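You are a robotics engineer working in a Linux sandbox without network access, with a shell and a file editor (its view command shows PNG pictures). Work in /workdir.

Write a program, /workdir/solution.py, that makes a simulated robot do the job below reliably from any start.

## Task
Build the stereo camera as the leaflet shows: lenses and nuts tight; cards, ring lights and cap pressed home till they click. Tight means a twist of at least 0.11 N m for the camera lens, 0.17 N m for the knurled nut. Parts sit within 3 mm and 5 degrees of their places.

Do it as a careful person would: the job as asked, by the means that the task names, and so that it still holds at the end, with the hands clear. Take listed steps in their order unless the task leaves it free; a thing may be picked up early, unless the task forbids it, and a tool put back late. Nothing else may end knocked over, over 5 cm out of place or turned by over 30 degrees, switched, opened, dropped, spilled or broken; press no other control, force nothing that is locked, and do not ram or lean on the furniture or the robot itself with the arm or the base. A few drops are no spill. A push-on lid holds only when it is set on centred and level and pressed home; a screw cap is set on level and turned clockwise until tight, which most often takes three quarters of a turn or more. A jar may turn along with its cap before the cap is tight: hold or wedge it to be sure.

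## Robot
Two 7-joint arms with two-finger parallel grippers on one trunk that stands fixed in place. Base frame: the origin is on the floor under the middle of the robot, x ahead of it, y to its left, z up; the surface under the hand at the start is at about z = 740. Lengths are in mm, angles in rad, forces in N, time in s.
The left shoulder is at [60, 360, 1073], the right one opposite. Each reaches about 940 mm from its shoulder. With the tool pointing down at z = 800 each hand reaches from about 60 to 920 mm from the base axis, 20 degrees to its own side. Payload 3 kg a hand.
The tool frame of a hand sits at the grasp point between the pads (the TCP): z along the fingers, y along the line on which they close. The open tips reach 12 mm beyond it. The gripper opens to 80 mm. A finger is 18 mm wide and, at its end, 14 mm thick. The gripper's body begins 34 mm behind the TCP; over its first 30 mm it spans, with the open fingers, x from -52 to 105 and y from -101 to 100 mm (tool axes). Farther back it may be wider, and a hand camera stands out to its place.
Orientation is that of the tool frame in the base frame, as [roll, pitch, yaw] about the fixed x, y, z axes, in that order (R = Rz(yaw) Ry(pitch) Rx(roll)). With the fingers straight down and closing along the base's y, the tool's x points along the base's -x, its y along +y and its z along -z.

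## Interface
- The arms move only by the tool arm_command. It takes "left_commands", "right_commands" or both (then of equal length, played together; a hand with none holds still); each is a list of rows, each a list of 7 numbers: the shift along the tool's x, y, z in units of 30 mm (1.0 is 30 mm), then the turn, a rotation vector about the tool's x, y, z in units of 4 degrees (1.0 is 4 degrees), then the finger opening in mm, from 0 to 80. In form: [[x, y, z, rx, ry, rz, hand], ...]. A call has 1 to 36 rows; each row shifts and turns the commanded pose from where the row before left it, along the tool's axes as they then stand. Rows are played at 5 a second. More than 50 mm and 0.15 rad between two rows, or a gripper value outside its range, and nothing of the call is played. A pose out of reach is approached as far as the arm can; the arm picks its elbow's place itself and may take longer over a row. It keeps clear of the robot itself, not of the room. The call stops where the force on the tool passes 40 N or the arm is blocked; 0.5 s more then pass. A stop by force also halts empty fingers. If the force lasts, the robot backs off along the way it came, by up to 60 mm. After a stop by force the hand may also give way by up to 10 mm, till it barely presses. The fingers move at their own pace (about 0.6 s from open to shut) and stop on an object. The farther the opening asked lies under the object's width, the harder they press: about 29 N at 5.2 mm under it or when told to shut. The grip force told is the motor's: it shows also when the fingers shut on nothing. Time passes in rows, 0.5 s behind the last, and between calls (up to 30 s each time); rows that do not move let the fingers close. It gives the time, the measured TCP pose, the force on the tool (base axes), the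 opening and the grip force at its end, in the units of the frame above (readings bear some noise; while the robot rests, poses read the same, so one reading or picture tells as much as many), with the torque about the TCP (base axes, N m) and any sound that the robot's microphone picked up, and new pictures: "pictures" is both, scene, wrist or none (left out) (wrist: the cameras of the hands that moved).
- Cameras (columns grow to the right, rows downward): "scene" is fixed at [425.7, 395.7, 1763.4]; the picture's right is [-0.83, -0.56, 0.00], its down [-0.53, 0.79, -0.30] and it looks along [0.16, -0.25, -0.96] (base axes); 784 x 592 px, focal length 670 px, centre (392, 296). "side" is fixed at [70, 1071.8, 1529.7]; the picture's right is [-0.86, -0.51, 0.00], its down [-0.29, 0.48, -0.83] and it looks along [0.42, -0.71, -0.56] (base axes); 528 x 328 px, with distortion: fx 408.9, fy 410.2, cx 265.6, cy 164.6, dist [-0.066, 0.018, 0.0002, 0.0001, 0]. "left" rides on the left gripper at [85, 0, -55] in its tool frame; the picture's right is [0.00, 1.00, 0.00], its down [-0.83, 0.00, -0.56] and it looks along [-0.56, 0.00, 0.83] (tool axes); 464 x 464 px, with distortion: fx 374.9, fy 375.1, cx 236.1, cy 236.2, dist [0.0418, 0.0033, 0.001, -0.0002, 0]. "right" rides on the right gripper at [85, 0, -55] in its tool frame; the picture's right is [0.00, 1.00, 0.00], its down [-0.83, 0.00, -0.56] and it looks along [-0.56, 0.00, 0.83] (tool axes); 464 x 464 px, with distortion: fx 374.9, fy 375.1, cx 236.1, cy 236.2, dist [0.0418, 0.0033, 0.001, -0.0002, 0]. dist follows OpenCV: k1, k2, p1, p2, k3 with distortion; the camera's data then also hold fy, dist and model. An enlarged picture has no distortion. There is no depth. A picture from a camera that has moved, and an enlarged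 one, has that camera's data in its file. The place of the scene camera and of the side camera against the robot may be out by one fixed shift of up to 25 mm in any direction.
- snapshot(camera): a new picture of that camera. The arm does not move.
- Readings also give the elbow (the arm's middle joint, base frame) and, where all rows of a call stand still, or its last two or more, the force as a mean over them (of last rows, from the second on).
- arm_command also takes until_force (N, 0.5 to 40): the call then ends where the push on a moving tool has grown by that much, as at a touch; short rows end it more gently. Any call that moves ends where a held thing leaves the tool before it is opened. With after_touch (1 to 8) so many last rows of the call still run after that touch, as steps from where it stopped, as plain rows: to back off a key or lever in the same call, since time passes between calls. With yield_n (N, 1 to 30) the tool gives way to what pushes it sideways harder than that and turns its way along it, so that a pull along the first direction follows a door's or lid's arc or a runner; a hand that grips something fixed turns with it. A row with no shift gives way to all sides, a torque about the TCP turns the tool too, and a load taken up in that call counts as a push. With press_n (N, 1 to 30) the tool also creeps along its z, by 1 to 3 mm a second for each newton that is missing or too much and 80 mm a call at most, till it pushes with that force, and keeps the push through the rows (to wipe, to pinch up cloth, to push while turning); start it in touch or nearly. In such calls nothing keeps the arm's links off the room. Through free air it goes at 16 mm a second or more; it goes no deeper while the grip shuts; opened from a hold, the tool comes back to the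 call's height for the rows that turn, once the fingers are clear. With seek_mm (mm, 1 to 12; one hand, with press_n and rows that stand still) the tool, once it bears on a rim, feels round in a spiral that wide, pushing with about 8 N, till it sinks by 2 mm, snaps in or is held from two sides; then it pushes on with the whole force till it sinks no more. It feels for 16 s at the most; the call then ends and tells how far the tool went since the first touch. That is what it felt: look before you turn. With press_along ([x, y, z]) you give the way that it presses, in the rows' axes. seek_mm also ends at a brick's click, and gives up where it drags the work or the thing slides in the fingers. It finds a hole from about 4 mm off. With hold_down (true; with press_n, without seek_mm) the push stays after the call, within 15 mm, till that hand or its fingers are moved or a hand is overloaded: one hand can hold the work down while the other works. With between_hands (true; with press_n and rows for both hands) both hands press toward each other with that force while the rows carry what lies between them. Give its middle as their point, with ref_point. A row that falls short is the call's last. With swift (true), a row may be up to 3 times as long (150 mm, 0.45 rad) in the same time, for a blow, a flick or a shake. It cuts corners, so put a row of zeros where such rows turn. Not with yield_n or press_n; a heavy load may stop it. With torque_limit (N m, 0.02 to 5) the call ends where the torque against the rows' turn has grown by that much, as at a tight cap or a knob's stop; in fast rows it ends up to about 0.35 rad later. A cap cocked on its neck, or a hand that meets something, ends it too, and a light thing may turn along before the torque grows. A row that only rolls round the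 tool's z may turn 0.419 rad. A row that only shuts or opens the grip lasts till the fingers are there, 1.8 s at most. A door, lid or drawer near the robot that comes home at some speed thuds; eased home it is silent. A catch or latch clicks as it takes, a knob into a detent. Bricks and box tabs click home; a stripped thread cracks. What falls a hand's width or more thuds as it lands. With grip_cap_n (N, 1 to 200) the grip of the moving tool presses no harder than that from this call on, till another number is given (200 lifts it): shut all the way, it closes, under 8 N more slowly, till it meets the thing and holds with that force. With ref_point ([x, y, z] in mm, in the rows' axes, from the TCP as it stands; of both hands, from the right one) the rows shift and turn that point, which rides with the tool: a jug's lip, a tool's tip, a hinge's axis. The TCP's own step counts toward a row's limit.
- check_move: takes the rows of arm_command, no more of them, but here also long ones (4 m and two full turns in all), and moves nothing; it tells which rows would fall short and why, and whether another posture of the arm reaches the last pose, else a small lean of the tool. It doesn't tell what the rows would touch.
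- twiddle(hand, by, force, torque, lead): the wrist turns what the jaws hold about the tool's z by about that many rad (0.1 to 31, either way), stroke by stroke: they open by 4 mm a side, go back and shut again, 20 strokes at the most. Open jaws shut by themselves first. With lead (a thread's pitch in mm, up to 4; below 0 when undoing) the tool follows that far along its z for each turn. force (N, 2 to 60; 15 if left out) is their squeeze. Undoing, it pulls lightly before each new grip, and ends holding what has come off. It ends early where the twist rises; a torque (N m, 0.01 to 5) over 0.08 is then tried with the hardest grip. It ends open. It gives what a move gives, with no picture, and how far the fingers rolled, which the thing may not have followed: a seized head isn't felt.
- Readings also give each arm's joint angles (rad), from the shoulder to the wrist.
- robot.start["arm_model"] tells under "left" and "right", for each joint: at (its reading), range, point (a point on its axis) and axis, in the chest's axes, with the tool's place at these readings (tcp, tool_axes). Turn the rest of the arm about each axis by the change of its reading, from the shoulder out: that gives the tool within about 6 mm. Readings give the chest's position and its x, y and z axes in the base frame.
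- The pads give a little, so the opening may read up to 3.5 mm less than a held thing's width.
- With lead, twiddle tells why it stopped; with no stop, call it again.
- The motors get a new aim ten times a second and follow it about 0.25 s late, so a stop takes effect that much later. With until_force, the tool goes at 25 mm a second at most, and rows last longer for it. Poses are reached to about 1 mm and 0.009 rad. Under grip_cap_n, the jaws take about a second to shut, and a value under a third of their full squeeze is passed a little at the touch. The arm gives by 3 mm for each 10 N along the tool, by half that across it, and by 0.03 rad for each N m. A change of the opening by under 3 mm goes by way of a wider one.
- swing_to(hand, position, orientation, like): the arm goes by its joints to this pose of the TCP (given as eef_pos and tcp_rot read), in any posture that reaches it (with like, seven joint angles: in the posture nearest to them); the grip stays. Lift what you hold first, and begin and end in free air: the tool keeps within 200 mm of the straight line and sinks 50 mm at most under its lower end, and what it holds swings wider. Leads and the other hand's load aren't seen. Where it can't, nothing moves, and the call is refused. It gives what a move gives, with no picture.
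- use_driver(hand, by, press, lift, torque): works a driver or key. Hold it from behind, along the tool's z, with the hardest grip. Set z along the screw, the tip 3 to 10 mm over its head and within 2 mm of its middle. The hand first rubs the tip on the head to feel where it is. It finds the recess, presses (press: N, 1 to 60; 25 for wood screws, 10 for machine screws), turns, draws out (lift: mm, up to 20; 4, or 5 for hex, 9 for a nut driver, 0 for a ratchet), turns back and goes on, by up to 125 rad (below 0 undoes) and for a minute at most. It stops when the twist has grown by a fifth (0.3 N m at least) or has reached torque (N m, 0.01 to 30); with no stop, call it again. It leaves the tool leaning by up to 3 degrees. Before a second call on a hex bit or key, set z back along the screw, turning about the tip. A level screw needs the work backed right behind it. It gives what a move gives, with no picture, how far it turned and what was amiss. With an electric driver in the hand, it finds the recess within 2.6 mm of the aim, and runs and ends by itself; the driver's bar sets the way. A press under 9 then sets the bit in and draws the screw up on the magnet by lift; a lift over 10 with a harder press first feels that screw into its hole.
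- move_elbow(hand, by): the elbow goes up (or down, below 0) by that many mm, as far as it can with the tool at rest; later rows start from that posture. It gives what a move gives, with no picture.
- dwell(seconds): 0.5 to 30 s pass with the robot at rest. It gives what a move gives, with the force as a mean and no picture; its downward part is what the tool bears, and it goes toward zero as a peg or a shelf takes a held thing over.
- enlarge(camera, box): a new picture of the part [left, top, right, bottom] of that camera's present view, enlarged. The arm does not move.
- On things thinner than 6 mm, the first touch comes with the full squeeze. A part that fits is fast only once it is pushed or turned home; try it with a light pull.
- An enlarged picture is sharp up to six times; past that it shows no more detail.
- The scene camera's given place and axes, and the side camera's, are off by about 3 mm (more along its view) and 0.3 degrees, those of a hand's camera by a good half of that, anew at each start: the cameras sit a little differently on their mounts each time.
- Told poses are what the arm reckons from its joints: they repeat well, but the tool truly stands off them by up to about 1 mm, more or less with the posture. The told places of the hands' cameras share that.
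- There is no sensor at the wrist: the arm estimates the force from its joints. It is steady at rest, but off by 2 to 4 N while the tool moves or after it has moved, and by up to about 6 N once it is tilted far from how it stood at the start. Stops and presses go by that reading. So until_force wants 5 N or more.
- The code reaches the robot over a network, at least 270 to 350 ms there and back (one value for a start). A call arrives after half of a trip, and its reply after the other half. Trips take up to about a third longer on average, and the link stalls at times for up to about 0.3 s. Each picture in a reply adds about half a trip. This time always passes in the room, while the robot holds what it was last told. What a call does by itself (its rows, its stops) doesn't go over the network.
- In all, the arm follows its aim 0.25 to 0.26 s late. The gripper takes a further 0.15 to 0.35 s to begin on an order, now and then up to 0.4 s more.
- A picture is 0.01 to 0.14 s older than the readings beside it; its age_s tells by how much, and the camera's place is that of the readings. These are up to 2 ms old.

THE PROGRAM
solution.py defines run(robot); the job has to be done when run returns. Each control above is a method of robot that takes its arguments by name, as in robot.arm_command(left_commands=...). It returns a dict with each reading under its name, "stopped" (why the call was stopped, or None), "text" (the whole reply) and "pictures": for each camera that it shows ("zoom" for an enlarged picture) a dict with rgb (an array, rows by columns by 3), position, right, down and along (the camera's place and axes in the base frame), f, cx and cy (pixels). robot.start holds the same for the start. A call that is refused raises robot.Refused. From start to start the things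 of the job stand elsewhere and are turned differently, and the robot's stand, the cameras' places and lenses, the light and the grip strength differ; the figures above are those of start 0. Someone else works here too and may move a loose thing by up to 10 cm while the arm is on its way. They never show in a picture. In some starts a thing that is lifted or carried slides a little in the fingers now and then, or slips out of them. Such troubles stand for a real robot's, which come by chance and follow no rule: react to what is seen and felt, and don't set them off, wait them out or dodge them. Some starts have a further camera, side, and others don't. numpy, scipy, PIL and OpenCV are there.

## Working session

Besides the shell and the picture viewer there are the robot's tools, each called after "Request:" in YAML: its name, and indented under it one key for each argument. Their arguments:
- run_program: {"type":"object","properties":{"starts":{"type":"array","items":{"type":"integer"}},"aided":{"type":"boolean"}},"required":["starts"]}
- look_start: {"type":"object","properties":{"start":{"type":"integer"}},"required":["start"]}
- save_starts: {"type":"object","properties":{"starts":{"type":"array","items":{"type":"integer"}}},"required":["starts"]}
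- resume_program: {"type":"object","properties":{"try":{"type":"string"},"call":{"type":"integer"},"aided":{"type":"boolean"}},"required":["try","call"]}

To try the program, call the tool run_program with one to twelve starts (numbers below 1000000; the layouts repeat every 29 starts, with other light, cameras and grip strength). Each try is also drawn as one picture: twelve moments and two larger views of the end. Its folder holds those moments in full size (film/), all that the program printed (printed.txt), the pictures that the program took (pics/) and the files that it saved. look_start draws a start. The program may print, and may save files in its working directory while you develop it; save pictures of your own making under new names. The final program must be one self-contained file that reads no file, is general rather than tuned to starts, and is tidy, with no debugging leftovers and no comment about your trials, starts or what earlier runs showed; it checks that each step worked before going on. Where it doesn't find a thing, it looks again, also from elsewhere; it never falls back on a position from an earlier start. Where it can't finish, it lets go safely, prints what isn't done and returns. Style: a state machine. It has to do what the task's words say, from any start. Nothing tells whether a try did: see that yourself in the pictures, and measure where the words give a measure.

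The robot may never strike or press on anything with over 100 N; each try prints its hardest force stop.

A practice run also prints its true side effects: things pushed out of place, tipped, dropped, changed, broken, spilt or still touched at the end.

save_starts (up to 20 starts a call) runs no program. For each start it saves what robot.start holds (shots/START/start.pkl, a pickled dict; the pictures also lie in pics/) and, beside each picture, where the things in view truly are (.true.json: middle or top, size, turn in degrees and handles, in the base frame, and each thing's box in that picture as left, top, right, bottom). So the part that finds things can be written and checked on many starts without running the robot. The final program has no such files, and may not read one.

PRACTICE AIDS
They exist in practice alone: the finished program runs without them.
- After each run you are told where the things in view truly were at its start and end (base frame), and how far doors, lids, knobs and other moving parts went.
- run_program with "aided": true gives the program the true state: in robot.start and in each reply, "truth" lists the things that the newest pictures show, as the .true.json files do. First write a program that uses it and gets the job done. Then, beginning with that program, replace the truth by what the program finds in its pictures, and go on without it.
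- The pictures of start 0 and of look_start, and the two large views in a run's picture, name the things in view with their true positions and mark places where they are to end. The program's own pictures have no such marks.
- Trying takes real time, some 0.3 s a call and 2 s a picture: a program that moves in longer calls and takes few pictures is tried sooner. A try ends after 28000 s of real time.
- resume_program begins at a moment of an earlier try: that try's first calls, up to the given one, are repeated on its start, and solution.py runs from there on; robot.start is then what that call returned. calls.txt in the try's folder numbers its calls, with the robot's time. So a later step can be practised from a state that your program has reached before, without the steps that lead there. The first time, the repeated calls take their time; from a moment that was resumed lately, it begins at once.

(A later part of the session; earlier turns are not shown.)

```bash
cd /workdir && cat src/c_survey.py src/c_tumbled.py
```

```text
# ---------------------------------------------------------------------------------------------
# Finding things on the table
# ---------------------------------------------------------------------------------------------

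CELL = 4.0
GRID = np.dstack(np.meshgrid(np.arange(340, 1140, CELL), np.arange(-680, 840, CELL), indexing='ij'))
HIDDEN = -1
CAST = np.array([0.12, 0.05])   # the hue that grey things have once a picture is balanced
LEAFLET_WIDTH, LEAFLET_SLOPE, LEAFLET_HEIGHT = 410.0, 60.0, 270.0

# The colours told apart in wide views, each with the least share of its full depth that counts.
HUES = {'table': 0.9, 'grey': 1.0, 'red': 0.45, 'orange': 0.7, 'gold': 0.6, 'yellow': 0.85,
        'green': 0.6, 'blue': 0.9, 'purple': 0.55}
MARKS = {
    'base': ('grey', 'black', 'green', 'blue'), 'hood': ('yellow', 'gold'),
    'green card': ('green',), 'blue card': ('blue',), 'ring light': ('grey',),
    'projector': ('gold', 'yellow'), 'cube': ('red',), 'filter': ('purple',), 'cap': ('orange',),
    'nut': ('grey',), 'lens': ('black',),
}
SYMMETRY = {'base': 360, 'hood': 180, 'green card': 180, 'blue card': 180, 'projector': 180,
            'cube': 90}


def is_any(labels, *colours):
    return np.isin(labels, [COLOURS.index(name) for name in colours])


def balanced(tones):
    """A picture's tones, with the table's blue taken as the measure of the light."""
    bluish = (tones[..., 2] - tones[..., 0] > 0.3) & (tones[..., 1] - tones[..., 0] > 0.15)
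    return tones - np.median(tones[bluish], axis=0) + TONES[0] if bluish.mean() > 0.05 else tones


def sort_colours(view):
    """Labels each pixel with a colour."""
    tones = balanced(view.tones)
    chroma, misfits = np.diff(tones, axis=2), []
    for name, palest in HUES.items():
        hue = np.diff(TONES[COLOURS.index(name)])
        depth = np.clip(chroma @ hue / (hue @ hue), palest, 1.2)
        misfits.append(np.linalg.norm(chroma - depth[..., None] * hue, axis=2))
    labels = np.array([COLOURS.index(name) for name in HUES])[np.argmin(misfits, axis=0)]
    shade = cv2.morphologyEx(tones[..., 1], cv2.MORPH_BLACKHAT, np.ones((45, 45), np.uint8))
    dark = (shade * misfits[0] > 0.055) & (tones[..., 2] < TONES[0, 2] - 0.3)
    labels[dark & is_any(labels, 'table', 'grey', 'blue')] = COLOURS.index('black')
    return labels


def leaflet_board(foot, yaw, width):
    """The leaflet on its stand; it leans away from the robot along `yaw`."""
    cuts = np.linspace(0, LEAFLET_HEIGHT / np.sin(np.radians(LEAFLET_SLOPE)), 25)
    return Thing('leaflet', np.array([*foot, TABLE]), turn(Z, yaw) @ turn(Y, 90 - LEAFLET_SLOPE),
                 [block('white', 30, width, low, high, x=15) for low, high in zip(cuts, cuts[1:])])


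class Survey:
    """Wide views of the table, and the search for things in them."""

    def __init__(self, views):
        self.views, self.labels = views, [sort_colours(view) for view in views]
        for view, labels in zip(self.views, self.labels):
            coarse = np.dstack(np.meshgrid(*[np.arange(2, n, 4) for n in labels.shape[::-1]]))
            hand = is_any(view.render(coarse.reshape(-1, 2), [])[0], 'hand')
            hand = cv2.dilate(hand.reshape(coarse.shape[:2]).astype(np.uint8), np.ones((3, 3)))
            hand = cv2.resize(hand, labels.shape[::-1], interpolation=cv2.INTER_NEAREST)
            labels[hand > 0] = HIDDEN
        self.tabletop = self._tabletop()

    def _tabletop(self):
        """The cells of the grid that lie within the outline of the table."""
        bare = (self.share(('table',), TABLE) > 0.6).astype(np.uint8)
        bare = cv2.morphologyEx(bare, cv2.MORPH_OPEN, np.ones((7, 7), np.uint8))
        patches = cv2.findContours(bare, cv2.RETR_EXTERNAL, cv2.CHAIN_APPROX_SIMPLE)[0]
        if patches:
            cv2.fillConvexPoly(bare, cv2.convexHull(max(patches, key=cv2.contourArea)), 2)
        return cv2.erode(bare, np.ones((5, 5), np.uint8)) == 2

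    def explain(self, thing, pad=2.0):
        """Blanks out a thing that has been found, so that it is not taken for another."""
        for view, labels in zip(self.views, self.labels):
            mask = np.zeros(labels.shape, np.uint8)
            for solid in thing.solids:
                pixels, depth = view.project(thing.to_room(solid.grown(pad).edges(X * 1e3, 3.0)[0]))
                if (depth > 10).any():
                    cv2.fillConvexPoly(mask, cv2.convexHull(pixels[depth > 10].astype(np.int32)), 1)
            labels[mask > 0] = HIDDEN

    def share(self, colours, z):
        """For each cell of the grid at height z, the share of views that show these colours."""
        marked, seen = np.zeros((2, *GRID.shape[:2]), np.float32)
        for view, labels in zip(self.views, self.labels):
            pixels = view.project(np.dstack([GRID, np.full(GRID.shape[:2], z)]))[0]
            masks = np.dstack([is_any(labels, *colours), labels != HIDDEN])
            flat = cv2.remap(cv2.blur(masks.astype(np.float32), (3, 3)),
                             pixels.clip(-9, 9999).astype(np.float32), None, cv2.INTER_LINEAR)
            marked, seen = marked + flat[..., 0], seen + flat[..., 1]
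        return marked / np.maximum(seen, 0.5)

    def spots(self, model, count):
        """The likeliest places and turns for a thing, judged by its colours alone."""
        share = self.share(MARKS[model.kind], model.middle[2])
        length, width = np.ptp(model.outline(), axis=0)[:2] / 2
        is_long = length > 50
        if not is_long:
            length = width = (length + width) / 2 + 1
        size = int((length + 20) / CELL)
        cells = np.dstack(np.meshgrid(*[np.arange(-size, size + 1) * CELL] * 2, indexing='ij'))
        yaws, answers = np.arange(0, 180, 5) if is_long else [0], []
        for yaw in yaws:
            own = np.abs(cells @ turn(Z, yaw)[:2, :2])
            off = ((own - [length, width]).max(2) if is_long
                   else np.linalg.norm(own, axis=2) - length)
            core, rim = off < 0, (off > 5) & (off < 20)
            kernel = core / core.sum() - 0.9 * rim / rim.sum()
            answers.append(cv2.filter2D(share, -1, kernel.astype(np.float32)))
        best, which = np.max(answers, axis=0) * self.tabletop, np.argmax(answers, axis=0)
        for _ in range(count):
            cell = np.unravel_index(best.argmax(), best.shape)
            if best[cell] < 0.1:
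                return
            yield GRID[cell], yaws[which[cell]] if is_long else None
            best[np.linalg.norm(GRID - GRID[cell], axis=2) < 22] = 0

    def best_view(self, thing, scene):
        """The view that shows the thing most fully and largest."""
        def merit(view):
            pixels, depth = view.project(thing.outline(10.0))
            free = view.inside(pixels, 6) & (view.render(pixels, scene)[1] > depth - 15)
            return free.mean() ** 4 * view.focal / np.linalg.norm(thing.middle - view.eye)
        return max(self.views, key=merit)

    def colour_match(self, thing):
        """How well the views show the thing's main colour on it and table around it."""
        inner, outer = [], []
        for view, labels in zip(self.views, self.labels):
            corners = view.project(thing.outline())[0]
            margin = 10 * view.focal / np.linalg.norm(thing.middle - view.eye)
            pixels = np.linspace(corners.min(0) - margin, corners.max(0) + margin, 40)
            pixels = np.dstack(np.meshgrid(*pixels.T)).reshape(-1, 2)
            pixels = pixels[view.inside(pixels)]
            seen = labels[tuple(np.rint(pixels[:, ::-1]).astype(int).T)]
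            colour = view.render(pixels, [thing])[0][seen != HIDDEN]
            marked = is_any(seen[seen != HIDDEN], *MARKS[thing.kind])
            inner += list(marked[is_any(colour, thing.body.colour)])
            outer += list(marked[is_any(colour, 'table')])
        if min(len(inner), len(outer)) < 15:
            return 0.0
        return float(np.clip((np.mean(inner) - 1.5 * np.mean(outer)) / 0.6, 0, 1))

    def confirm(self, thing, scene, spread, degrees):
        """Fits a thing in its best view and tells how well its edges match."""
        view = self.best_view(thing, scene)
        score, count = fit([view], [thing], scene, on_table(thing, spread, degrees))
        return score * min(1.0, count / (150 if thing.is_long else 20))

    def still_shows(self, thing, scene):
        """Whether a thing that was found before is still where it was."""
        copy = thing.copy()
        score = self.confirm(copy, [other for other in scene if other is not thing], 2, 2)
        return (score > 0.4 and self.colour_match(copy) > 0.4
                and np.abs(copy.corners() - thing.corners()).max() < 6)

    def find(self, model, wanted, scene):
        """Up to `wanted` further things that rest as `model` does, each with how sure it is."""
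        found = []
        for place, yaw in self.spots(model, wanted + 3) if wanted else ():
            period = SYMMETRY.get(model.kind, 360) if model.axes[2, 2] > 0.9 else 360
            if yaw is not None:
                yaws, spread, degrees = np.arange(yaw, yaw + period, 180), 9, 2.5
            else:
                yaws, spread, degrees = [0] if model.looks_round else range(0, period, 30), 6, 8
            tries = []
            for angle in yaws:
                thing = model.moved([*(place - model.middle[:2]), 0])
                thing.shift(swivel(Z, angle), thing.middle)
                tries.append((self.confirm(thing, scene, spread, degrees), thing))
            score, thing = max(tries, key=lambda item: item[0])
            found.append((self.colour_match(thing) * np.sqrt(score), thing))
            found.sort(key=lambda item: -item[0])
            found = [item for k, item in enumerate(found) if all(
                item[1].distance(other.middle[None])[0] > 6 for _, other in found[:k])]
            if sum(sure > 0.8 for sure, _ in found) >= wanted:
                break
        return found[:wanted]

    def leaflet(self):
        """The leaflet, found by the line where its paper meets the table."""
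        paper = self.share(('grey',), TABLE) > 0.6
        table = self.share(('table',), TABLE) > 0.6
        wide = cv2.blur(paper.astype(np.float32), (15, 15)) > 0.5
        points = GRID[np.roll(table, 2, 0) & paper & np.roll(wide, -7, 0) & (GRID[..., 0] > 820)]
        lines = [(yaw, x, own[np.abs(own[:, 0] - x) < 5, 1])
                 for yaw in np.arange(-30, 30.1, 1.0) for own in [points @ turn(Z, yaw)[:2, :2]]
                 for x in np.unique(np.round(own[:, 0] / CELL) * CELL)]
        yaw, x, along = max(lines, key=lambda line: len(line[2]), default=(0, 0, []))
        if len(along) < 15:
            return None
        foot = turn(Z, yaw)[:2, :2] @ [x - 2, (along.min() + along.max()) / 2]
        return leaflet_board(foot, yaw, max(np.ptp(along), 2 * LEAFLET_WIDTH - np.ptp(along)))


# ---------------------------------------------------------------------------------------------
# Telling how a part lies
# ---------------------------------------------------------------------------------------------

def spread_directions(count):
    z, a = np.linspace(-1, 1, count + 2)[1:-1], np.arange(count) * np.pi * (3 - np.sqrt(5))
    return np.c_[np.sqrt(1 - z * z) * np.cos(a), np.sqrt(1 - z * z) * np.sin(a), z]


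DIRECTIONS = spread_directions(240)
ANY_ATTITUDES = Rotation.random(2500, random_state=0).as_matrix()
RESTS = np.array([turn(Z, yaw) @ face for face in Rotation.create_group('O').as_matrix()
                  for yaw in np.arange(0, 90, 1.2)])


def tipping(start, end):
    """The shortest turn that takes one direction to another."""
    axis = np.cross(start, end)
    angle = np.arctan2(np.linalg.norm(axis), start @ end)
    return turn(unit(axis) if axis.any() else unit(np.cross(start, [1, 2, 3])), np.degrees(angle))


@lru_cache(None)
def aspects(kind):
    """A part as seen from each direction: points about its middle, their colours and their area."""
    model = standing(kind, 0, 0, z=1e4)
    size, seen = np.linalg.norm(model.bounds.half), []
    pixels = np.array(list(product(np.linspace(-1, 1, 50), repeat=2))) * size
    for direction in DIRECTIONS:
        right, down, along = tipping(Z, -direction).T
        view = View(dict(rgb=np.zeros((3, 3, 3)), position=model.middle - 6 * size * along,
                         right=right, down=down, along=along, f=6 * size, cx=0, cy=0))
        colour, depth = view.render(pixels, [model])
        hits = np.flatnonzero(colour)
        some = hits[np.linspace(0, len(hits) - 1, 160).astype(int)]
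        seen.append((view.eye + view.rays(pixels[some]) * depth[some, None] - model.middle,
                     colour[some], len(hits) * (size / 24.5) ** 2 / len(some)))
    return tuple(np.array(part) for part in zip(*seen))


class Evidence:
    """What a view shows, set against what the known things would make it show."""
    STRIDE = 2

    def __init__(self, view, scene, tabletop):
        self.view = view
        tones = balanced(view.tones)[::self.STRIDE, ::self.STRIDE]
        rows, columns = np.indices(tones.shape[:2])
        pixels = np.c_[columns.ravel(), rows.ravel()] * self.STRIDE
        colour, depth = view.render(pixels, scene)
        cells = np.rint((view.on_level(pixels, TABLE)[:, :2] - GRID[0, 0]) / CELL).astype(int)
        on_top = np.pad(tabletop, 1)[tuple((cells + 1).clip(0, np.array(tabletop.shape) + 1).T)]
        known = np.where(colour == 0, on_top, ~is_any(colour, 'hand')).reshape(rows.shape)
        unlike = np.array([self.unlike(tones, tone) for tone in TONES])
        self.gains = (unlike[colour.reshape(rows.shape), rows, columns] - unlike) * known
        self.depth = depth.reshape(rows.shape)

    @staticmethod
    def unlike(tones, tone):
        """From 0 to 1, how unlikely each pixel is to show this colour in some light or shade."""
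        chroma, hue = np.diff(tones, axis=2) - CAST, np.diff(tone)
        depth = np.clip(chroma @ hue / (hue @ hue + 1e-9), 0.6, 1.0)
        light = np.maximum(np.abs(tones.mean(2) - tone.mean() + 0.05) - 0.55, 0)
        misfit = np.linalg.norm(chroma - depth[..., None] * hue, axis=2) + 0.4 * light
        leeway = 0.15 if (tone == TONES[0]).all() else 0.25 + 0.15 * np.linalg.norm(hue)
        return np.clip(misfit / leeway, 0, 1)

    def lookup(self, points):
        """Where points fall in the picture, and whether nothing known hides them."""
        pixels, depth = self.view.project(points)
        last = np.array(self.depth.shape[::-1]) - 1
        cells = np.rint(pixels / self.STRIDE).astype(int).clip(0, last)
        rows, columns = cells[..., 1], cells[..., 0]
        return rows, columns, self.view.inside(pixels) & (depth < self.depth[rows, columns] + 3)

    def gain(self, points, colours):
        """For each point, how much better its colour explains the picture than what is known."""
        rows, columns, shows = self.lookup(points)
        return shows * self.gains[colours, rows, columns]

    def trace(self, points, kind):
        """For each point, how much it shows of any of a part's colours, above all the main ones."""
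        colours, counts = np.unique(aspects(kind)[1], return_counts=True)
        gains = self.gains[colours] * np.sqrt(counts / counts.max())[:, None, None]
        rows, columns, shows = self.lookup(points)
        return shows * gains.max(0)[rows, columns]

    def support(self, kind, middles, axes):
        """The area of the picture, in square mm, that each of many poses of a part explains."""
        points, colours, areas = aspects(kind)
        which = (np.einsum('ni,nij->nj', self.view.eye - middles, axes) @ DIRECTIONS.T).argmax(1)
        points = middles[:, None] + points[which] @ axes.transpose(0, 2, 1)
        return self.gain(points, colours[which]).sum(1) * areas[which]


def resting(thing, up, floor=TABLE):
    """The thing laid down where it is, with the direction `up` made vertical."""
    thing = thing.copy()
    thing.shift(np.r_[0, 0, 0, Rotation.from_matrix(tipping(up, Z)).as_rotvec()], thing.middle)
    thing.position[2] += floor - thing.corners()[:, 2].min()
    return thing


def top_face(thing):
    """The direction in the room that would point up if the thing settled as it lies."""
    x, y, along = thing.axes.T
    sides = [unit(Z - along * along[2])] if thing.is_round else [x, y, -x, -y]
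    return max([along, -along] + (sides if abs(along[2]) < 0.9 else []), key=lambda face: face[2])


def likeliest_place(kind, views, scene, tabletop, mirages):
    """Where the colours of a part show that nothing known accounts for, and how clearly."""
    ground, half = Ground(scene), np.sort(standing(kind, 0, 0).bounds.half)
    floors, total, seen = ground.heights[ground.cells(GRID)], 0, 0
    points = np.dstack([GRID, floors + half[0]])
    for view in views:
        evidence = Evidence(view, scene, tabletop)
        total, seen = total + evidence.trace(points, kind), seen + evidence.lookup(points)[2]
    merit = np.maximum(total, 0) / np.maximum(seen, 1.5)
    merit = cv2.GaussianBlur(merit, (0, 0), half[1] / CELL / 2)
    leaflet = Ground([thing for thing in scene if thing.kind == 'leaflet'])
    is_possible = (floors < TABLE + 110) & (leaflet.heights[leaflet.cells(GRID)] < TABLE + 15)
    merit *= credit(GRID, kind, mirages) * is_possible
    cell = np.unravel_index(merit.argmax(), merit.shape)
    return merit[cell], Thing(kind, np.r_[GRID[cell], floors[cell]], np.eye(3), certainty=GUESSED)


def credit(places, kind, mirages):
    """How far a sighting at each place is to be believed, after those that proved false."""
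    count = sum(np.linalg.norm(places[..., :2] - mirage.middle[:2], axis=-1) < 35
                for mirage in mirages if mirage.kind == kind)
    return 0.4 ** count


def centre_of(guess, evidence, ground):
    """The place near a guess, on the table or on some thing, that most shows a part's colours."""
    half, ticks = np.sort(guess.bounds.half), np.arange(-48, 49, 4)
    offsets = np.array(list(product(ticks, ticks, np.arange(half[0], min(half[2], 45) + 12, 5))))
    middles = offsets + [*guess.middle[:2], TABLE]
    raised = middles + np.outer(ground.heights[ground.cells(middles)] - TABLE, Z)
    middles = np.vstack([middles, raised[raised[:, 2] > middles[:, 2]]])
    ball = DIRECTIONS[::4] * half[1] * np.resize([1.0, 0.4, 0.8, 0.6], (60, 1))
    merit = sum(e.trace(middles[:, None] + ball, guess.kind).mean(1) for e in evidence)
    return middles[(merit - np.linalg.norm((middles - guess.middle)[:, :2], axis=1) / 150).argmax()]


def settle(thing, views, scene):
    """Fits a thing in all six ways, then lays it flat if that suits the views as well."""
    swing = 120 / np.linalg.norm(thing.bounds.half)
    ways = ([slide(axis, 2) for axis in np.eye(3)]
            + [swivel(axis, swing) for axis in thing.axes.T[:2 if thing.is_round else 3]])
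    for _ in range(2):
        score, count = fit(views, [thing], scene, ways, False)
    lowest = thing.corners()[:, 2].min()
    is_raised = lowest > TABLE + 3
    flat = resting(thing, top_face(thing), lowest if is_raised else TABLE)
    gap = np.abs(flat.corners() - thing.corners()).max()
    if gap < 6:
        ways = on_table(flat, 2, swing) + [slide(Z, 2)] * int(is_raised)
        flat_score, flat_count = fit(views, [flat], scene, ways, False)
        if flat_score > score - (0.2 if gap < 3 else 0.05):
            return flat, flat_score + 0.05, flat_count
    return thing, score, count


def identify(guess, views, scene, tabletop):
    """How a part lies near a guessed place, in whatever attitude. Also gives how sure that is."""
    kind, random = guess.kind, np.random.default_rng(0)
    evidence = [Evidence(view, scene, tabletop) for view in views]
    half, size = guess.bounds.half, np.linalg.norm(guess.bounds.half)
    strides = np.r_[np.maximum(half / 4, 4), 7 / np.sqrt(size ** 2 - half ** 2) ** 0.95]
    corners = guess.to_own(guess.corners()) - guess.bounds.centre

    def support(middles, axes):
        sunk = np.maximum(TABLE - 1 - middles[:, 2] - (axes[:, 2] @ corners.T).min(1), 0)
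        return sum(e.support(kind, middles, axes) for e in evidence) - 8 * size * sunk

    def improve(middle, axes, strides):
        for scale in 0.8 ** np.arange(11):
            steps = random.normal(size=(70, 6)) * scale * strides
            middles, turns = middle + steps[:, :3] @ axes.T, Rotation.from_rotvec(steps[:, 3:])
            best = np.argsort(support(middles, axes @ turns.as_matrix()))[-7:]
            middle, axes = middles[best].mean(0), axes @ turns[best].mean().as_matrix()
        return support(middle[None], axes[None])[0], middle, axes

    attitudes = np.concatenate([RESTS, ANY_ATTITUDES])
    scatter = random.normal(size=(len(attitudes), 3, 1)) * np.where(half > 100, 30, 2.5)[:, None]
    middles = centre_of(guess, evidence, Ground(scene)) + (attitudes @ scatter)[..., 0]
    middles[:len(RESTS):2, 2] = TABLE - (RESTS[::2, 2] @ corners.T).min(1)
    merit, tries = support(middles, attitudes), []
    for _ in range(10):
        best = merit.argmax()
        tries.append(improve(middles[best], attitudes[best], strides))
        change = attitudes[best].T @ attitudes
        twist = np.degrees(np.arctan2(change[:, 1, 0], change[:, 0, 0]))
        is_alike = (change[:, 2, 2] > 0.8) & (np.abs(wrap(twist, SYMMETRY.get(kind, 1))) < 30)
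        merit[is_alike] = -np.inf
    tries.sort(key=lambda item: -item[0])
    most, middle, axes = tries[0]
    flipped = improve(middle, axes @ turn(Y, 180), strides * np.repeat([0.5, 0.2], 3))
    found = []
    for _, middle, axes in tries[:3] + [flipped]:
        if kind == 'filter' and axes[2, 2] < 0:     # it is the same either way up
            axes = axes @ turn(Y, 180)
        thing = guess.placed(middle - axes @ guess.bounds.centre, axes)
        thing, score, count = settle(thing, views, scene)
        area = support(thing.middle[None], thing.axes[None])[0]
        rank = (score - 0.3) * count * np.clip(area / max(most, 1), 0, 1)
        found.append((rank, score, area, thing))
    _, score, area, thing = max(found, key=lambda item: item[0])
    return score * np.clip(area / (20 * len(views) * aspects(kind)[2].min()), 0, 1), thing
```

Request:
run_program:
  starts: [131,132,133,134,135,136,137,138,139,140,141,142]

```text
start 131: the program ran to its end; ended at 1042 s after 376 calls; force stops 0; side effects: none; picture: runs/038_start131/film.png
truly, at the start (base frame, mm): camera base middle [685.0, 78.0, 752.0], turned 92.0 degrees; camera cube middle [845.0, 264.0, 759.0], turned -154.0 degrees; camera cube middle [606.0, 180.0, 759.0], turned 22.0 degrees; pattern projector middle [652.0, 351.0, 771.0], turned 61.0 degrees; camera hood middle [867.0, -53.0, 782.0], turned 91.0 degrees; lens filter middle [678.0, -312.0, 747.0], turned -87.0 degrees; lens filter middle [750.0, -248.0, 747.0], turned 61.0 degrees; image card middle [775.0, 260.0, 769.0], turned -90.0 degrees; power card middle [775.0, 320.0, 769.0], turned -90.0 degrees; camera lens middle [550.0, 30.0, 755.0], turned 160.0 degrees; camera lens middle [621.0,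 -269.0, 755.0], turned 93.0 degrees; knurled nut middle [722.0, 418.0, 748.0], turned 136.0 degrees; ring light middle [627.0, -452.0, 749.0], turned 102.0 degrees; knurled nut middle [528.0, 95.0, 748.0], turned 125.0 degrees; ring light middle [779.0, -105.0, 749.0], turned -10.0 degrees; projector cap middle [667.0, -168.0, 747.0], turned 155.0 degrees
truly, at the end (base frame, mm): camera base middle [687.0, 77.0, 752.0], turned 90.0 degrees; camera cube middle [687.0, 152.0, 771.0], turned 90.0 degrees; camera cube middle [687.0, 2.0, 771.0], turned 0.0 degrees; pattern projector middle [687.0, 77.0, 783.0], turned 90.0 degrees; camera hood middle [687.0, 76.0, 794.0], turned 90.0 degrees; lens filter middle [688.0, 1.0, 837.0], turned -57.0 degrees; lens filter middle [686.0, 151.0, 837.0], turned 61.0 degrees; image card middle [687.0, 39.0, 776.0], turned -90.0 degrees; power card middle [687.0, 115.0, 776.0], turned -90.0 degrees; camera lens middle [687.0, 152.0, 801.0], turned -157.0 degrees; camera lens middle [687.0, 2.0, 801.0], turned 150.0 degrees; knurled nut middle [686.0, 217.0, 765.0], turned 69.0 degrees; ring light middle [687.0, 1.0, 839.0], turned 147.0 degrees; knurled nut middle [687.0, -63.0, 765.0], turned 156.0 degrees; ring light middle [686.0, 151.0, 839.0], turned -39.0 degrees; projector cap middle [687.0, 76.0, 838.0], turned 170.0 degrees
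Setback: the fingers did not get hold of the nut
Setback: the nut is not where it was thought to be

start 132: the program ran to its end; ended at 1131 s after 419 calls; force stops 0; side effects: none; picture: runs/038_start132/film.png
truly, at the start (base frame, mm): camera base middle [713.0, 119.0, 752.0], turned -83.0 degrees; camera cube middle [681.0, 381.0, 759.0], turned 28.0 degrees; camera cube middle [738.0, 480.0, 759.0], turned 33.0 degrees; pattern projector middle [624.0, 414.0, 771.0], turned 30.0 degrees; camera hood middle [915.0, 141.0, 782.0], turned 108.0 degrees; lens filter middle [586.0, 134.0, 747.0], turned 6.0 degrees; lens filter middle [648.0, -101.0, 747.0], turned -22.0 degrees; image card middle [825.0, 410.0, 769.0], turned -90.0 degrees; power card middle [825.0, 470.0, 769.0], turned -90.0 degrees; camera lens middle [873.0, -59.0, 755.0], turned -52.0 degrees; camera lens middle [615.0, -203.0, 755.0], turned 47.0 degrees; knurled nut middle [617.0, 267.0, 748.0], turned 50.0 degrees; ring light middle [572.0, 7.0, 749.0], turned 150.0 degrees; knurled nut middle [662.0, 518.0, 748.0], turned -86.0 degrees; ring light middle [643.0, -336.0, 749.0], turned 76.0 degrees; projector cap middle [695.0, -200.0, 747.0], turned -49.0 degrees
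truly, at the end (base frame, mm): camera base middle [714.0, 117.0, 752.0], turned -86.0 degrees; camera cube middle [708.0, 192.0, 771.0], turned 4.0 degrees; camera cube middle [719.0, 42.0, 771.0], turned 4.0 degrees; pattern projector middle [714.0, 117.0, 783.0], turned -86.0 degrees; camera hood middle [715.0, 118.0, 794.0], turned 94.0 degrees; lens filter middle [720.0, 43.0, 837.0], turned -35.0 degrees; lens filter middle [709.0, 193.0, 837.0], turned 12.0 degrees; image card middle [711.0, 155.0, 776.0], turned -85.0 degrees; power card middle [717.0, 79.0, 776.0], turned -86.0 degrees; camera lens middle [708.0, 192.0, 801.0], turned 121.0 degrees; knurled nut middle [724.0, -22.0, 765.0], turned 125.0 degrees; ring light middle [709.0, 193.0, 839.0], turned 154.0 degrees; knurled nut middle [703.0, 257.0, 765.0], turned 174.0 degrees; ring light middle [720.0, 44.0, 839.0], turned 125.0 degrees; projector cap middle [715.0, 118.0, 838.0], turned -15.0 degrees
Setback: the cube has left the fingers
Setback: the hood has left the fingers

start 133: the program ran to its end; ended at 1034 s after 363 calls; force stops 0; side effects: none; picture: runs/038_start133/film.png
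truly, at the start (base frame, mm): camera base middle [606.0, 1.0, 752.0], turned -95.0 degrees; camera cube middle [559.0, 297.0, 759.0], turned 48.0 degrees; camera cube middle [582.0, 236.0, 759.0], turned -160.0 degrees; pattern projector middle [565.0, 360.0, 771.0], turned 126.0 degrees; camera hood middle [733.0, -84.0, 782.0], turned -82.0 degrees; lens filter middle [537.0, -355.0, 747.0], turned -18.0 degrees; lens filter middle [845.0, -134.0, 747.0], turned 87.0 degrees; image card middle [725.0, 260.0, 769.0], turned -90.0 degrees; power card middle [725.0, 320.0, 769.0], turned -90.0 degrees; camera lens middle [481.0, 15.0, 755.0], turned -170.0 degrees; camera lens middle [499.0, -426.0, 755.0], turned -156.0 degrees; knurled nut middle [611.0, 423.0, 748.0], turned 15.0 degrees; ring light middle [455.0, -102.0, 749.0], turned -143.0 degrees; knurled nut middle [830.0, 145.0, 748.0], turned -66.0 degrees; ring light middle [807.0, -327.0, 749.0], turned 61.0 degrees; projector cap middle [607.0, -361.0, 747.0], turned -38.0 degrees
truly, at the end (base frame, mm): camera base middle [604.0, 1.0, 752.0], turned -95.0 degrees; camera cube middle [597.0, -74.0, 771.0], turned -5.0 degrees; camera cube middle [610.0, 76.0, 771.0], turned 175.0 degrees; pattern projector middle [604.0, 1.0, 783.0], turned 85.0 degrees; camera hood middle [603.0, 1.0, 794.0], turned -95.0 degrees; lens filter middle [609.0, 76.0, 837.0], turned 22.0 degrees; lens filter middle [597.0, -74.0, 837.0], turned 124.0 degrees; image card middle [607.0, 39.0, 776.0], turned -95.0 degrees; power card middle [600.0, -37.0, 776.0], turned -94.0 degrees; camera lens middle [597.0, -74.0, 801.0], turned -166.0 degrees; camera lens middle [610.0, 76.0, 801.0], turned -58.0 degrees; knurled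 nut middle [591.0, -139.0, 765.0], turned -16.0 degrees; ring light middle [597.0, -74.0, 839.0], turned -133.0 degrees; knurled nut middle [616.0, 140.0, 765.0], turned -115.0 degrees; ring light middle [610.0, 76.0, 839.0], turned 101.0 degrees; projector cap middle [603.0, 1.0, 838.0], turned -1.0 degrees

start 134: the program ran to its end; ended at 1314 s after 538 calls; force stops 0; side effects: none; picture: runs/038_start134/film.png
truly, at the start (base frame, mm): camera base middle [613.0, -29.0, 752.0], turned -95.0 degrees; camera cube middle [607.0, 249.0, 759.0], turned -26.0 degrees; camera cube middle [835.0, 184.0, 759.0], turned 31.0 degrees; pattern projector middle [830.0, 328.0, 771.0], turned -153.0 degrees; camera hood middle [711.0, 42.0, 782.0], turned -91.0 degrees; lens filter middle [507.0, -236.0, 747.0], turned 113.0 degrees; lens filter middle [819.0, 56.0, 747.0], turned 57.0 degrees; image card middle [725.0, 310.0, 769.0], turned -90.0 degrees; power card middle [725.0, 370.0, 769.0], turned -90.0 degrees; camera lens middle [613.0, -267.0, 755.0], turned -102.0 degrees; camera lens middle [497.0, -83.0, 755.0], turned 99.0 degrees; knurled nut middle [614.0, 169.0, 748.0], turned 106.0 degrees; ring light middle [811.0, -117.0, 749.0], turned 79.0 degrees; knurled nut middle [621.0, 325.0, 748.0], turned 31.0 degrees; ring light middle [741.0, -291.0, 749.0], turned 123.0 degrees; projector cap middle [800.0, -29.0, 747.0], turned 0.0 degrees
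truly, at the end (base frame, mm): camera base middle [613.0, -27.0, 752.0], turned -96.0 degrees; camera cube middle [605.0, -102.0, 771.0], turned -97.0 degrees; camera cube middle [622.0, 47.0, 771.0], turned -7.0 degrees; pattern projector middle [613.0, -28.0, 783.0], turned 84.0 degrees; camera hood middle [614.0, -26.0, 794.0], turned -96.0 degrees; lens filter middle [622.0, 48.0, 837.0], turned 135.0 degrees; lens filter middle [606.0, -101.0, 837.0], turned 6.0 degrees; image card middle [618.0, 10.0, 776.0], turned 84.0 degrees; power card middle [609.0, -65.0, 776.0], turned -96.0 degrees; camera lens middle [622.0, 47.0, 801.0], turned -33.0 degrees; camera lens middle [605.0, -102.0, 801.0], turned 143.0 degrees; knurled nut middle [629.0, 112.0, 765.0], turned 94.0 degrees; ring light middle [606.0, -101.0, 839.0], turned 117.0 degrees; knurled nut middle [598.0, -166.0, 765.0], turned -5.0 degrees; ring light middle [623.0, 48.0, 839.0], turned 160.0 degrees; projector cap middle [614.0, -26.0, 838.0], turned 39.0 degrees
Setback: the green card has left the fingers
Setback: the projector has left the fingers
Setback: the cube has left the fingers
Setback: the cube has left the fingers
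Setback: the lens has left the fingers

start 135: the program ran to its end; ended at 984 s after 334 calls; force stops 0; side effects: none; picture: runs/038_start135/film.png
truly, at the start (base frame, mm): camera base middle [624.0, 138.0, 752.0], turned 91.0 degrees; camera cube middle [514.0, 9.0, 759.0], turned -67.0 degrees; camera cube middle [534.0, 326.0, 759.0], turned 139.0 degrees; pattern projector middle [480.0, 384.0, 771.0], turned -136.0 degrees; camera hood middle [764.0, 178.0, 782.0], turned -103.0 degrees; lens filter middle [691.0, -69.0, 747.0], turned 177.0 degrees; lens filter middle [736.0, -239.0, 747.0], turned -5.0 degrees; image card middle [725.0, 360.0, 769.0], turned -90.0 degrees; power card middle [725.0, 420.0, 769.0], turned -90.0 degrees; camera lens middle [832.0, -117.0, 755.0], turned 83.0 degrees; camera lens middle [645.0, -182.0, 755.0], turned -21.0 degrees; knurled nut middle [581.0, 488.0, 748.0], turned -143.0 degrees; ring light middle [806.0, -29.0, 749.0], turned 71.0 degrees; knurled nut middle [483.0, 174.0, 748.0], turned 119.0 degrees; ring light middle [491.0, -153.0, 749.0], turned 12.0 degrees; projector cap middle [568.0, -117.0, 747.0], turned 33.0 degrees
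truly, at the end (base frame, mm): camera base middle [627.0, 139.0, 752.0], turned 91.0 degrees; camera cube middle [626.0, 214.0, 771.0], turned -89.0 degrees; camera cube middle [628.0, 64.0, 771.0], turned -179.0 degrees; pattern projector middle [627.0, 139.0, 783.0], turned -89.0 degrees; camera hood middle [628.0, 139.0, 794.0], turned -89.0 degrees; lens filter middle [627.0, 214.0, 837.0], turned -153.0 degrees; lens filter middle [628.0, 65.0, 837.0], turned 10.0 degrees; image card middle [627.0, 101.0, 776.0], turned -89.0 degrees; power card middle [626.0, 177.0, 776.0], turned -89.0 degrees; camera lens middle [626.0, 214.0, 801.0], turned -146.0 degrees; camera lens middle [628.0, 64.0, 801.0], turned 38.0 degrees; knurled nut middle [625.0, 279.0, 765.0], turned 178.0 degrees; ring light middle [627.0, 214.0, 839.0], turned 116.0 degrees; knurled nut middle [628.0, -1.0, 765.0], turned 160.0 degrees; ring light middle [628.0, 64.0, 839.0], turned 28.0 degrees; projector cap middle [628.0, 139.0, 838.0], turned 49.0 degrees

start 136: the program ran to its end; ended at 1054 s after 380 calls; force stops 0; side effects: none; picture: runs/038_start136/film.png
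truly, at the start (base frame, mm): camera base middle [680.0, 0.0, 752.0], turned -90.0 degrees; camera cube middle [598.0, 195.0, 759.0], turned -180.0 degrees; camera cube middle [571.0, 422.0, 759.0], turned 97.0 degrees; pattern projector middle [777.0, 159.0, 771.0], turned -167.0 degrees; camera hood middle [869.0, 30.0, 782.0], turned 85.0 degrees; lens filter middle [595.0, -311.0, 747.0], turned 0.0 degrees; lens filter middle [771.0, -308.0, 747.0], turned 157.0 degrees; image card middle [775.0, 260.0, 769.0], turned -90.0 degrees; power card middle [775.0, 320.0, 769.0], turned -90.0 degrees; camera lens middle [651.0, -302.0, 755.0], turned -151.0 degrees; camera lens middle [596.0, -46.0, 755.0], turned 134.0 degrees; knurled nut middle [536.0, 210.0, 748.0], turned -171.0 degrees; ring light middle [595.0, -220.0, 749.0], turned -132.0 degrees; knurled nut middle [546.0, 65.0, 748.0], turned -115.0 degrees; ring light middle [642.0, -429.0, 749.0], turned -162.0 degrees; projector cap middle [751.0, -12.0, 747.0], turned 93.0 degrees
truly, at the end (base frame, mm): camera base middle [681.0, 0.0, 752.0], turned -92.0 degrees; camera cube middle [683.0, 75.0, 771.0], turned 178.0 degrees; camera cube middle [679.0, -75.0, 771.0], turned -2.0 degrees; pattern projector middle [681.0, 0.0, 783.0], turned 88.0 degrees; camera hood middle [681.0, 0.0, 794.0], turned 88.0 degrees; lens filter middle [679.0, -75.0, 837.0], turned 28.0 degrees; lens filter middle [683.0, 74.0, 837.0], turned -175.0 degrees; image card middle [682.0, 38.0, 776.0], turned -91.0 degrees; power card middle [680.0, -38.0, 776.0], turned -91.0 degrees; camera lens middle [683.0, 75.0, 801.0], turned -82.0 degrees; camera lens middle [679.0, -75.0, 801.0], turned -163.0 degrees; knurled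 nut middle [677.0, -140.0, 765.0], turned -144.0 degrees; ring light middle [683.0, 75.0, 839.0], turned -119.0 degrees; knurled nut middle [685.0, 140.0, 765.0], turned -167.0 degrees; ring light middle [679.0, -75.0, 839.0], turned -133.0 degrees; projector cap middle [681.0, 0.0, 838.0], turned 28.0 degrees
Setback: there is no way to fetch a lens
Setback: the lens is not where it was thought to be

start 137: the program ran to its end; ended at 1062 s after 383 calls; force stops 0; side effects: none; picture: runs/038_start137/film.png
truly, at the start (base frame, mm): camera base middle [560.0, 179.0, 752.0], turned -91.0 degrees; camera cube middle [443.0, 510.0, 759.0], turned 4.0 degrees; camera cube middle [421.0, 413.0, 759.0], turned 83.0 degrees; pattern projector middle [583.0, 680.0, 771.0], turned 26.0 degrees; camera hood middle [704.0, 245.0, 782.0], turned -70.0 degrees; lens filter middle [508.0, -34.0, 747.0], turned 155.0 degrees; lens filter middle [696.0, -8.0, 747.0], turned -77.0 degrees; image card middle [675.0, 460.0, 769.0], turned -90.0 degrees; power card middle [675.0, 520.0, 769.0], turned -90.0 degrees; camera lens middle [455.0, -124.0, 755.0], turned 145.0 degrees; camera lens middle [438.0, 249.0, 755.0], turned -33.0 degrees; knurled nut middle [590.0, 384.0, 748.0], turned 22.0 degrees; ring light middle [545.0, -163.0, 749.0], turned -54.0 degrees; knurled nut middle [789.0, 460.0, 748.0], turned 178.0 degrees; ring light middle [462.0, 57.0, 749.0], turned -176.0 degrees; projector cap middle [699.0, -106.0, 747.0], turned -89.0 degrees
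truly, at the end (base frame, mm): camera base middle [562.0, 175.0, 752.0], turned -91.0 degrees; camera cube middle [563.0, 250.0, 771.0], turned -91.0 degrees; camera cube middle [562.0, 100.0, 771.0], turned -1.0 degrees; pattern projector middle [562.0, 175.0, 783.0], turned -91.0 degrees; camera hood middle [562.0, 175.0, 794.0], turned -91.0 degrees; lens filter middle [561.0, 99.0, 837.0], turned 165.0 degrees; lens filter middle [562.0, 250.0, 837.0], turned -63.0 degrees; image card middle [563.0, 213.0, 776.0], turned -91.0 degrees; power card middle [562.0, 137.0, 776.0], turned -90.0 degrees; camera lens middle [562.0, 100.0, 801.0], turned -150.0 degrees; camera lens middle [563.0, 250.0, 801.0], turned 6.0 degrees; knurled nut middle [561.0, 35.0, 765.0], turned 74.0 degrees; ring light middle [563.0, 250.0, 839.0], turned -25.0 degrees; knurled nut middle [564.0, 315.0, 765.0], turned 148.0 degrees; ring light middle [561.0, 100.0, 839.0], turned -147.0 degrees; projector cap middle [562.0, 175.0, 838.0], turned -60.0 degrees
Setback: the lens is not where it was thought to be

start 138: the program ran to its end; ended at 1012 s after 363 calls; force stops 0; side effects: none; picture: runs/038_start138/film.png
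truly, at the start (base frame, mm): camera base middle [595.0, 75.0, 752.0], turned 93.0 degrees; camera cube middle [769.0, 442.0, 759.0], turned -108.0 degrees; camera cube middle [757.0, 338.0, 759.0], turned 92.0 degrees; pattern projector middle [809.0, 228.0, 771.0], turned 131.0 degrees; camera hood middle [698.0, 143.0, 782.0], turned -89.0 degrees; lens filter middle [476.0, -93.0, 747.0], turned -60.0 degrees; lens filter middle [446.0, 114.0, 747.0], turned -160.0 degrees; image card middle [675.0, 410.0, 769.0], turned -90.0 degrees; power card middle [675.0, 470.0, 769.0], turned -90.0 degrees; camera lens middle [495.0, -156.0, 755.0], turned -78.0 degrees; camera lens middle [773.0, -41.0, 755.0], turned 85.0 degrees; knurled nut middle [424.0, 532.0, 748.0], turned -17.0 degrees; ring light middle [784.0, 77.0, 749.0], turned -174.0 degrees; knurled nut middle [574.0, 425.0, 748.0], turned 119.0 degrees; ring light middle [687.0, -163.0, 749.0], turned 94.0 degrees; projector cap middle [499.0, -254.0, 747.0], turned -128.0 degrees
truly, at the end (base frame, mm): camera base middle [595.0, 77.0, 752.0], turned 93.0 degrees; camera cube middle [599.0, 2.0, 771.0], turned -177.0 degrees; camera cube middle [591.0, 152.0, 771.0], turned 93.0 degrees; pattern projector middle [595.0, 77.0, 783.0], turned 93.0 degrees; camera hood middle [595.0, 76.0, 794.0], turned -87.0 degrees; lens filter middle [599.0, 2.0, 837.0], turned -58.0 degrees; lens filter middle [592.0, 151.0, 837.0], turned -172.0 degrees; image card middle [597.0, 39.0, 776.0], turned -87.0 degrees; power card middle [593.0, 115.0, 776.0], turned -87.0 degrees; camera lens middle [599.0, 2.0, 801.0], turned -31.0 degrees; camera lens middle [591.0, 152.0, 801.0], turned 146.0 degrees; knurled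 nut middle [602.0, -63.0, 765.0], turned -69.0 degrees; ring light middle [591.0, 151.0, 839.0], turned -156.0 degrees; knurled nut middle [588.0, 217.0, 765.0], turned 82.0 degrees; ring light middle [599.0, 1.0, 839.0], turned 112.0 degrees; projector cap middle [595.0, 76.0, 838.0], turned -94.0 degrees
Setback: the lens is not where it was thought to be

start 139: the program ran to its end; ended at 1004 s after 353 calls; force stops 0; side effects: none; picture: runs/038_start139/film.png
truly, at the start (base frame, mm): camera base middle [694.0, 4.0, 752.0], turned -91.0 degrees; camera cube middle [695.0, 413.0, 759.0], turned 98.0 degrees; camera cube middle [522.0, 92.0, 759.0], turned 122.0 degrees; pattern projector middle [609.0, 131.0, 771.0], turned 7.0 degrees; camera hood middle [800.0, 51.0, 782.0], turned -90.0 degrees; lens filter middle [565.0, -85.0, 747.0], turned -147.0 degrees; lens filter middle [755.0, -323.0, 747.0], turned 150.0 degrees; image card middle [775.0, 260.0, 769.0], turned -90.0 degrees; power card middle [775.0, 320.0, 769.0], turned -90.0 degrees; camera lens middle [823.0, -170.0, 755.0], turned -135.0 degrees; camera lens middle [683.0, -211.0, 755.0], turned -124.0 degrees; knurled nut middle [687.0, 493.0, 748.0], turned -65.0 degrees; ring light middle [634.0, -290.0, 749.0], turned 121.0 degrees; knurled nut middle [709.0, 367.0, 748.0], turned 8.0 degrees; ring light middle [553.0, -373.0, 749.0], turned 91.0 degrees; projector cap middle [549.0, -198.0, 747.0], turned -9.0 degrees
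truly, at the end (base frame, mm): camera base middle [693.0, 5.0, 752.0], turned -93.0 degrees; camera cube middle [690.0, -70.0, 771.0], turned 87.0 degrees; camera cube middle [697.0, 80.0, 771.0], turned 87.0 degrees; pattern projector middle [694.0, 5.0, 783.0], turned -93.0 degrees; camera hood middle [694.0, 5.0, 794.0], turned 87.0 degrees; lens filter middle [697.0, 81.0, 837.0], turned -179.0 degrees; lens filter middle [690.0, -70.0, 837.0], turned 178.0 degrees; image card middle [695.0, 43.0, 776.0], turned -93.0 degrees; power card middle [692.0, -33.0, 776.0], turned -93.0 degrees; camera lens middle [690.0, -70.0, 801.0], turned -75.0 degrees; camera lens middle [697.0, 80.0, 801.0], turned -72.0 degrees; knurled nut middle [687.0, -135.0, 765.0], turned -13.0 degrees; ring light middle [698.0, 80.0, 839.0], turned 148.0 degrees; knurled nut middle [700.0, 144.0, 765.0], turned -70.0 degrees; ring light middle [690.0, -69.0, 839.0], turned 118.0 degrees; projector cap middle [694.0, 5.0, 838.0], turned -11.0 degrees

start 140: the program ran to its end; ended at 1027 s after 357 calls; force stops 0; side effects: none; picture: runs/038_start140/film.png
truly, at the start (base frame, mm): camera base middle [665.0, 127.0, 752.0], turned -91.0 degrees; camera cube middle [750.0, 578.0, 759.0], turned -65.0 degrees; camera cube middle [562.0, 357.0, 759.0], turned 102.0 degrees; pattern projector middle [764.0, 488.0, 771.0], turned -144.0 degrees; camera hood middle [881.0, 74.0, 782.0], turned 95.0 degrees; lens filter middle [830.0, -290.0, 747.0], turned 179.0 degrees; lens filter middle [582.0, 40.0, 747.0], turned 141.0 degrees; image card middle [775.0, 360.0, 769.0], turned -90.0 degrees; power card middle [775.0, 420.0, 769.0], turned -90.0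 degrees; camera lens middle [869.0, -127.0, 755.0], turned -153.0 degrees; camera lens middle [573.0, -183.0, 755.0], turned -75.0 degrees; knurled nut middle [634.0, 340.0, 748.0], turned -24.0 degrees; ring light middle [757.0, 65.0, 749.0], turned -4.0 degrees; knurled nut middle [636.0, 472.0, 748.0], turned 106.0 degrees; ring light middle [728.0, -176.0, 749.0], turned 102.0 degrees; projector cap middle [670.0, -309.0, 747.0], turned -62.0 degrees
truly, at the end (base frame, mm): camera base middle [664.0, 127.0, 752.0], turned -92.0 degrees; camera cube middle [662.0, 52.0, 771.0], turned -92.0 degrees; camera cube middle [666.0, 202.0, 771.0], turned 88.0 degrees; pattern projector middle [664.0, 127.0, 783.0], turned 88.0 degrees; camera hood middle [664.0, 128.0, 794.0], turned 88.0 degrees; lens filter middle [667.0, 203.0, 837.0], turned 177.0 degrees; lens filter middle [662.0, 53.0, 837.0], turned 79.0 degrees; image card middle [665.0, 165.0, 776.0], turned -92.0 degrees; power card middle [663.0, 89.0, 776.0], turned -92.0 degrees; camera lens middle [662.0, 52.0, 801.0], turned -84.0 degrees; camera lens middle [666.0, 202.0, 801.0], turned -8.0 degrees; knurled nut middle [660.0, -13.0, 765.0], turned -28.0 degrees; ring light middle [662.0, 53.0, 839.0], turned 100.0 degrees; knurled nut middle [668.0, 267.0, 765.0], turned 43.0 degrees; ring light middle [666.0, 203.0, 839.0], turned 101.0 degrees; projector cap middle [664.0, 128.0, 838.0], turned -34.0 degrees

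start 141: the program ran to its end; ended at 1074 s after 379 calls; force stops 0; side effects: none; picture: runs/038_start141/film.png
truly, at the start (base frame, mm): camera base middle [680.0, 100.0, 752.0], turned -90.0 degrees; camera cube middle [585.0, 116.0, 759.0], turned -33.0 degrees; camera cube middle [520.0, 90.0, 759.0], turned -161.0 degrees; pattern projector middle [563.0, 203.0, 771.0], turned 52.0 degrees; camera hood middle [783.0, 103.0, 782.0], turned -86.0 degrees; lens filter middle [897.0, -162.0, 747.0], turned 141.0 degrees; lens filter middle [563.0, -69.0, 747.0], turned -101.0 degrees; image card middle [775.0, 360.0, 769.0], turned -90.0 degrees; power card middle [775.0, 420.0, 769.0], turned -90.0 degrees; camera lens middle [694.0, -110.0, 755.0], turned -15.0 degrees; camera lens middle [716.0, -160.0, 755.0], turned -5.0 degrees; knurled nut middle [678.0, 394.0, 748.0], turned -148.0 degrees; ring light middle [817.0, -125.0, 749.0], turned -143.0 degrees; knurled nut middle [710.0, 310.0, 748.0], turned -75.0 degrees; ring light middle [583.0, -163.0, 749.0], turned -147.0 degrees; projector cap middle [664.0, -260.0, 747.0], turned 108.0 degrees
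truly, at the end (base frame, mm): camera base middle [680.0, 102.0, 752.0], turned -91.0 degrees; camera cube middle [679.0, 26.0, 771.0], turned -91.0 degrees; camera cube middle [682.0, 176.0, 771.0], turned 179.0 degrees; pattern projector middle [681.0, 101.0, 783.0], turned 89.0 degrees; camera hood middle [681.0, 102.0, 794.0], turned -91.0 degrees; lens filter middle [680.0, 28.0, 837.0], turned -175.0 degrees; lens filter middle [681.0, 178.0, 837.0], turned -74.0 degrees; image card middle [681.0, 140.0, 776.0], turned -91.0 degrees; power card middle [680.0, 64.0, 776.0], turned -91.0 degrees; camera lens middle [682.0, 176.0, 801.0], turned 39.0 degrees; camera lens middle [679.0, 26.0, 801.0], turned 50.0 degrees; knurled nut middle [683.0, 242.0, 765.0], turned 142.0 degrees; ring light middle [679.0, 27.0, 839.0], turned -99.0 degrees; knurled nut middle [678.0, -38.0, 765.0], turned 4.0 degrees; ring light middle [682.0, 177.0, 839.0], turned -118.0 degrees; projector cap middle [681.0, 102.0, 838.0], turned 136.0 degrees
Setback: the filter does not go in

start 142: the program ran to its end; ended at 1033 s after 361 calls; force stops 0; side effects: none; picture: runs/038_start142/film.png
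truly, at the start (base frame, mm): camera base middle [744.0, 79.0, 752.0], turned -90.0 degrees; camera cube middle [585.0, 119.0, 759.0], turned -141.0 degrees; camera cube middle [847.0, 487.0, 759.0], turned 32.0 degrees; pattern projector middle [644.0, 128.0, 771.0], turned -123.0 degrees; camera hood middle [837.0, 117.0, 782.0], turned -91.0 degrees; lens filter middle [626.0, -164.0, 747.0], turned 73.0 degrees; lens filter middle [832.0, -341.0, 747.0], turned -62.0 degrees; image card middle [825.0, 360.0, 769.0], turned -90.0 degrees; power card middle [825.0, 420.0, 769.0], turned -90.0 degrees; camera lens middle [656.0, 51.0, 755.0], turned -85.0 degrees; camera lens middle [624.0, -24.0, 755.0], turned -26.0 degrees; knurled nut middle [652.0, 279.0, 748.0], turned -142.0 degrees; ring light middle [697.0, -247.0, 749.0], turned 9.0 degrees; knurled nut middle [740.0, 391.0, 748.0], turned 34.0 degrees; ring light middle [901.0, -192.0, 749.0], turned -107.0 degrees; projector cap middle [626.0, -234.0, 747.0], turned -88.0 degrees
truly, at the end (base frame, mm): camera base middle [745.0, 76.0, 752.0], turned -92.0 degrees; camera cube middle [748.0, 152.0, 771.0], turned 178.0 degrees; camera cube middle [743.0, 1.0, 771.0], turned 88.0 degrees; pattern projector middle [745.0, 77.0, 783.0], turned -92.0 degrees; camera hood middle [745.0, 77.0, 794.0], turned -92.0 degrees; lens filter middle [749.0, 152.0, 837.0], turned 86.0 degrees; lens filter middle [744.0, 3.0, 837.0], turned -33.0 degrees; image card middle [746.0, 114.0, 776.0], turned -92.0 degrees; power card middle [744.0, 38.0, 776.0], turned -92.0 degrees; camera lens middle [743.0, 1.0, 801.0], turned -106.0 degrees; camera lens middle [748.0, 152.0, 801.0], turned 42.0 degrees; knurled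 nut middle [740.0, -63.0, 765.0], turned -93.0 degrees; ring light middle [748.0, 152.0, 839.0], turned 22.0 degrees; knurled nut middle [750.0, 216.0, 765.0], turned -38.0 degrees; ring light middle [743.0, 2.0, 839.0], turned -64.0 degrees; projector cap middle [745.0, 77.0, 838.0], turned -45.0 degrees
```

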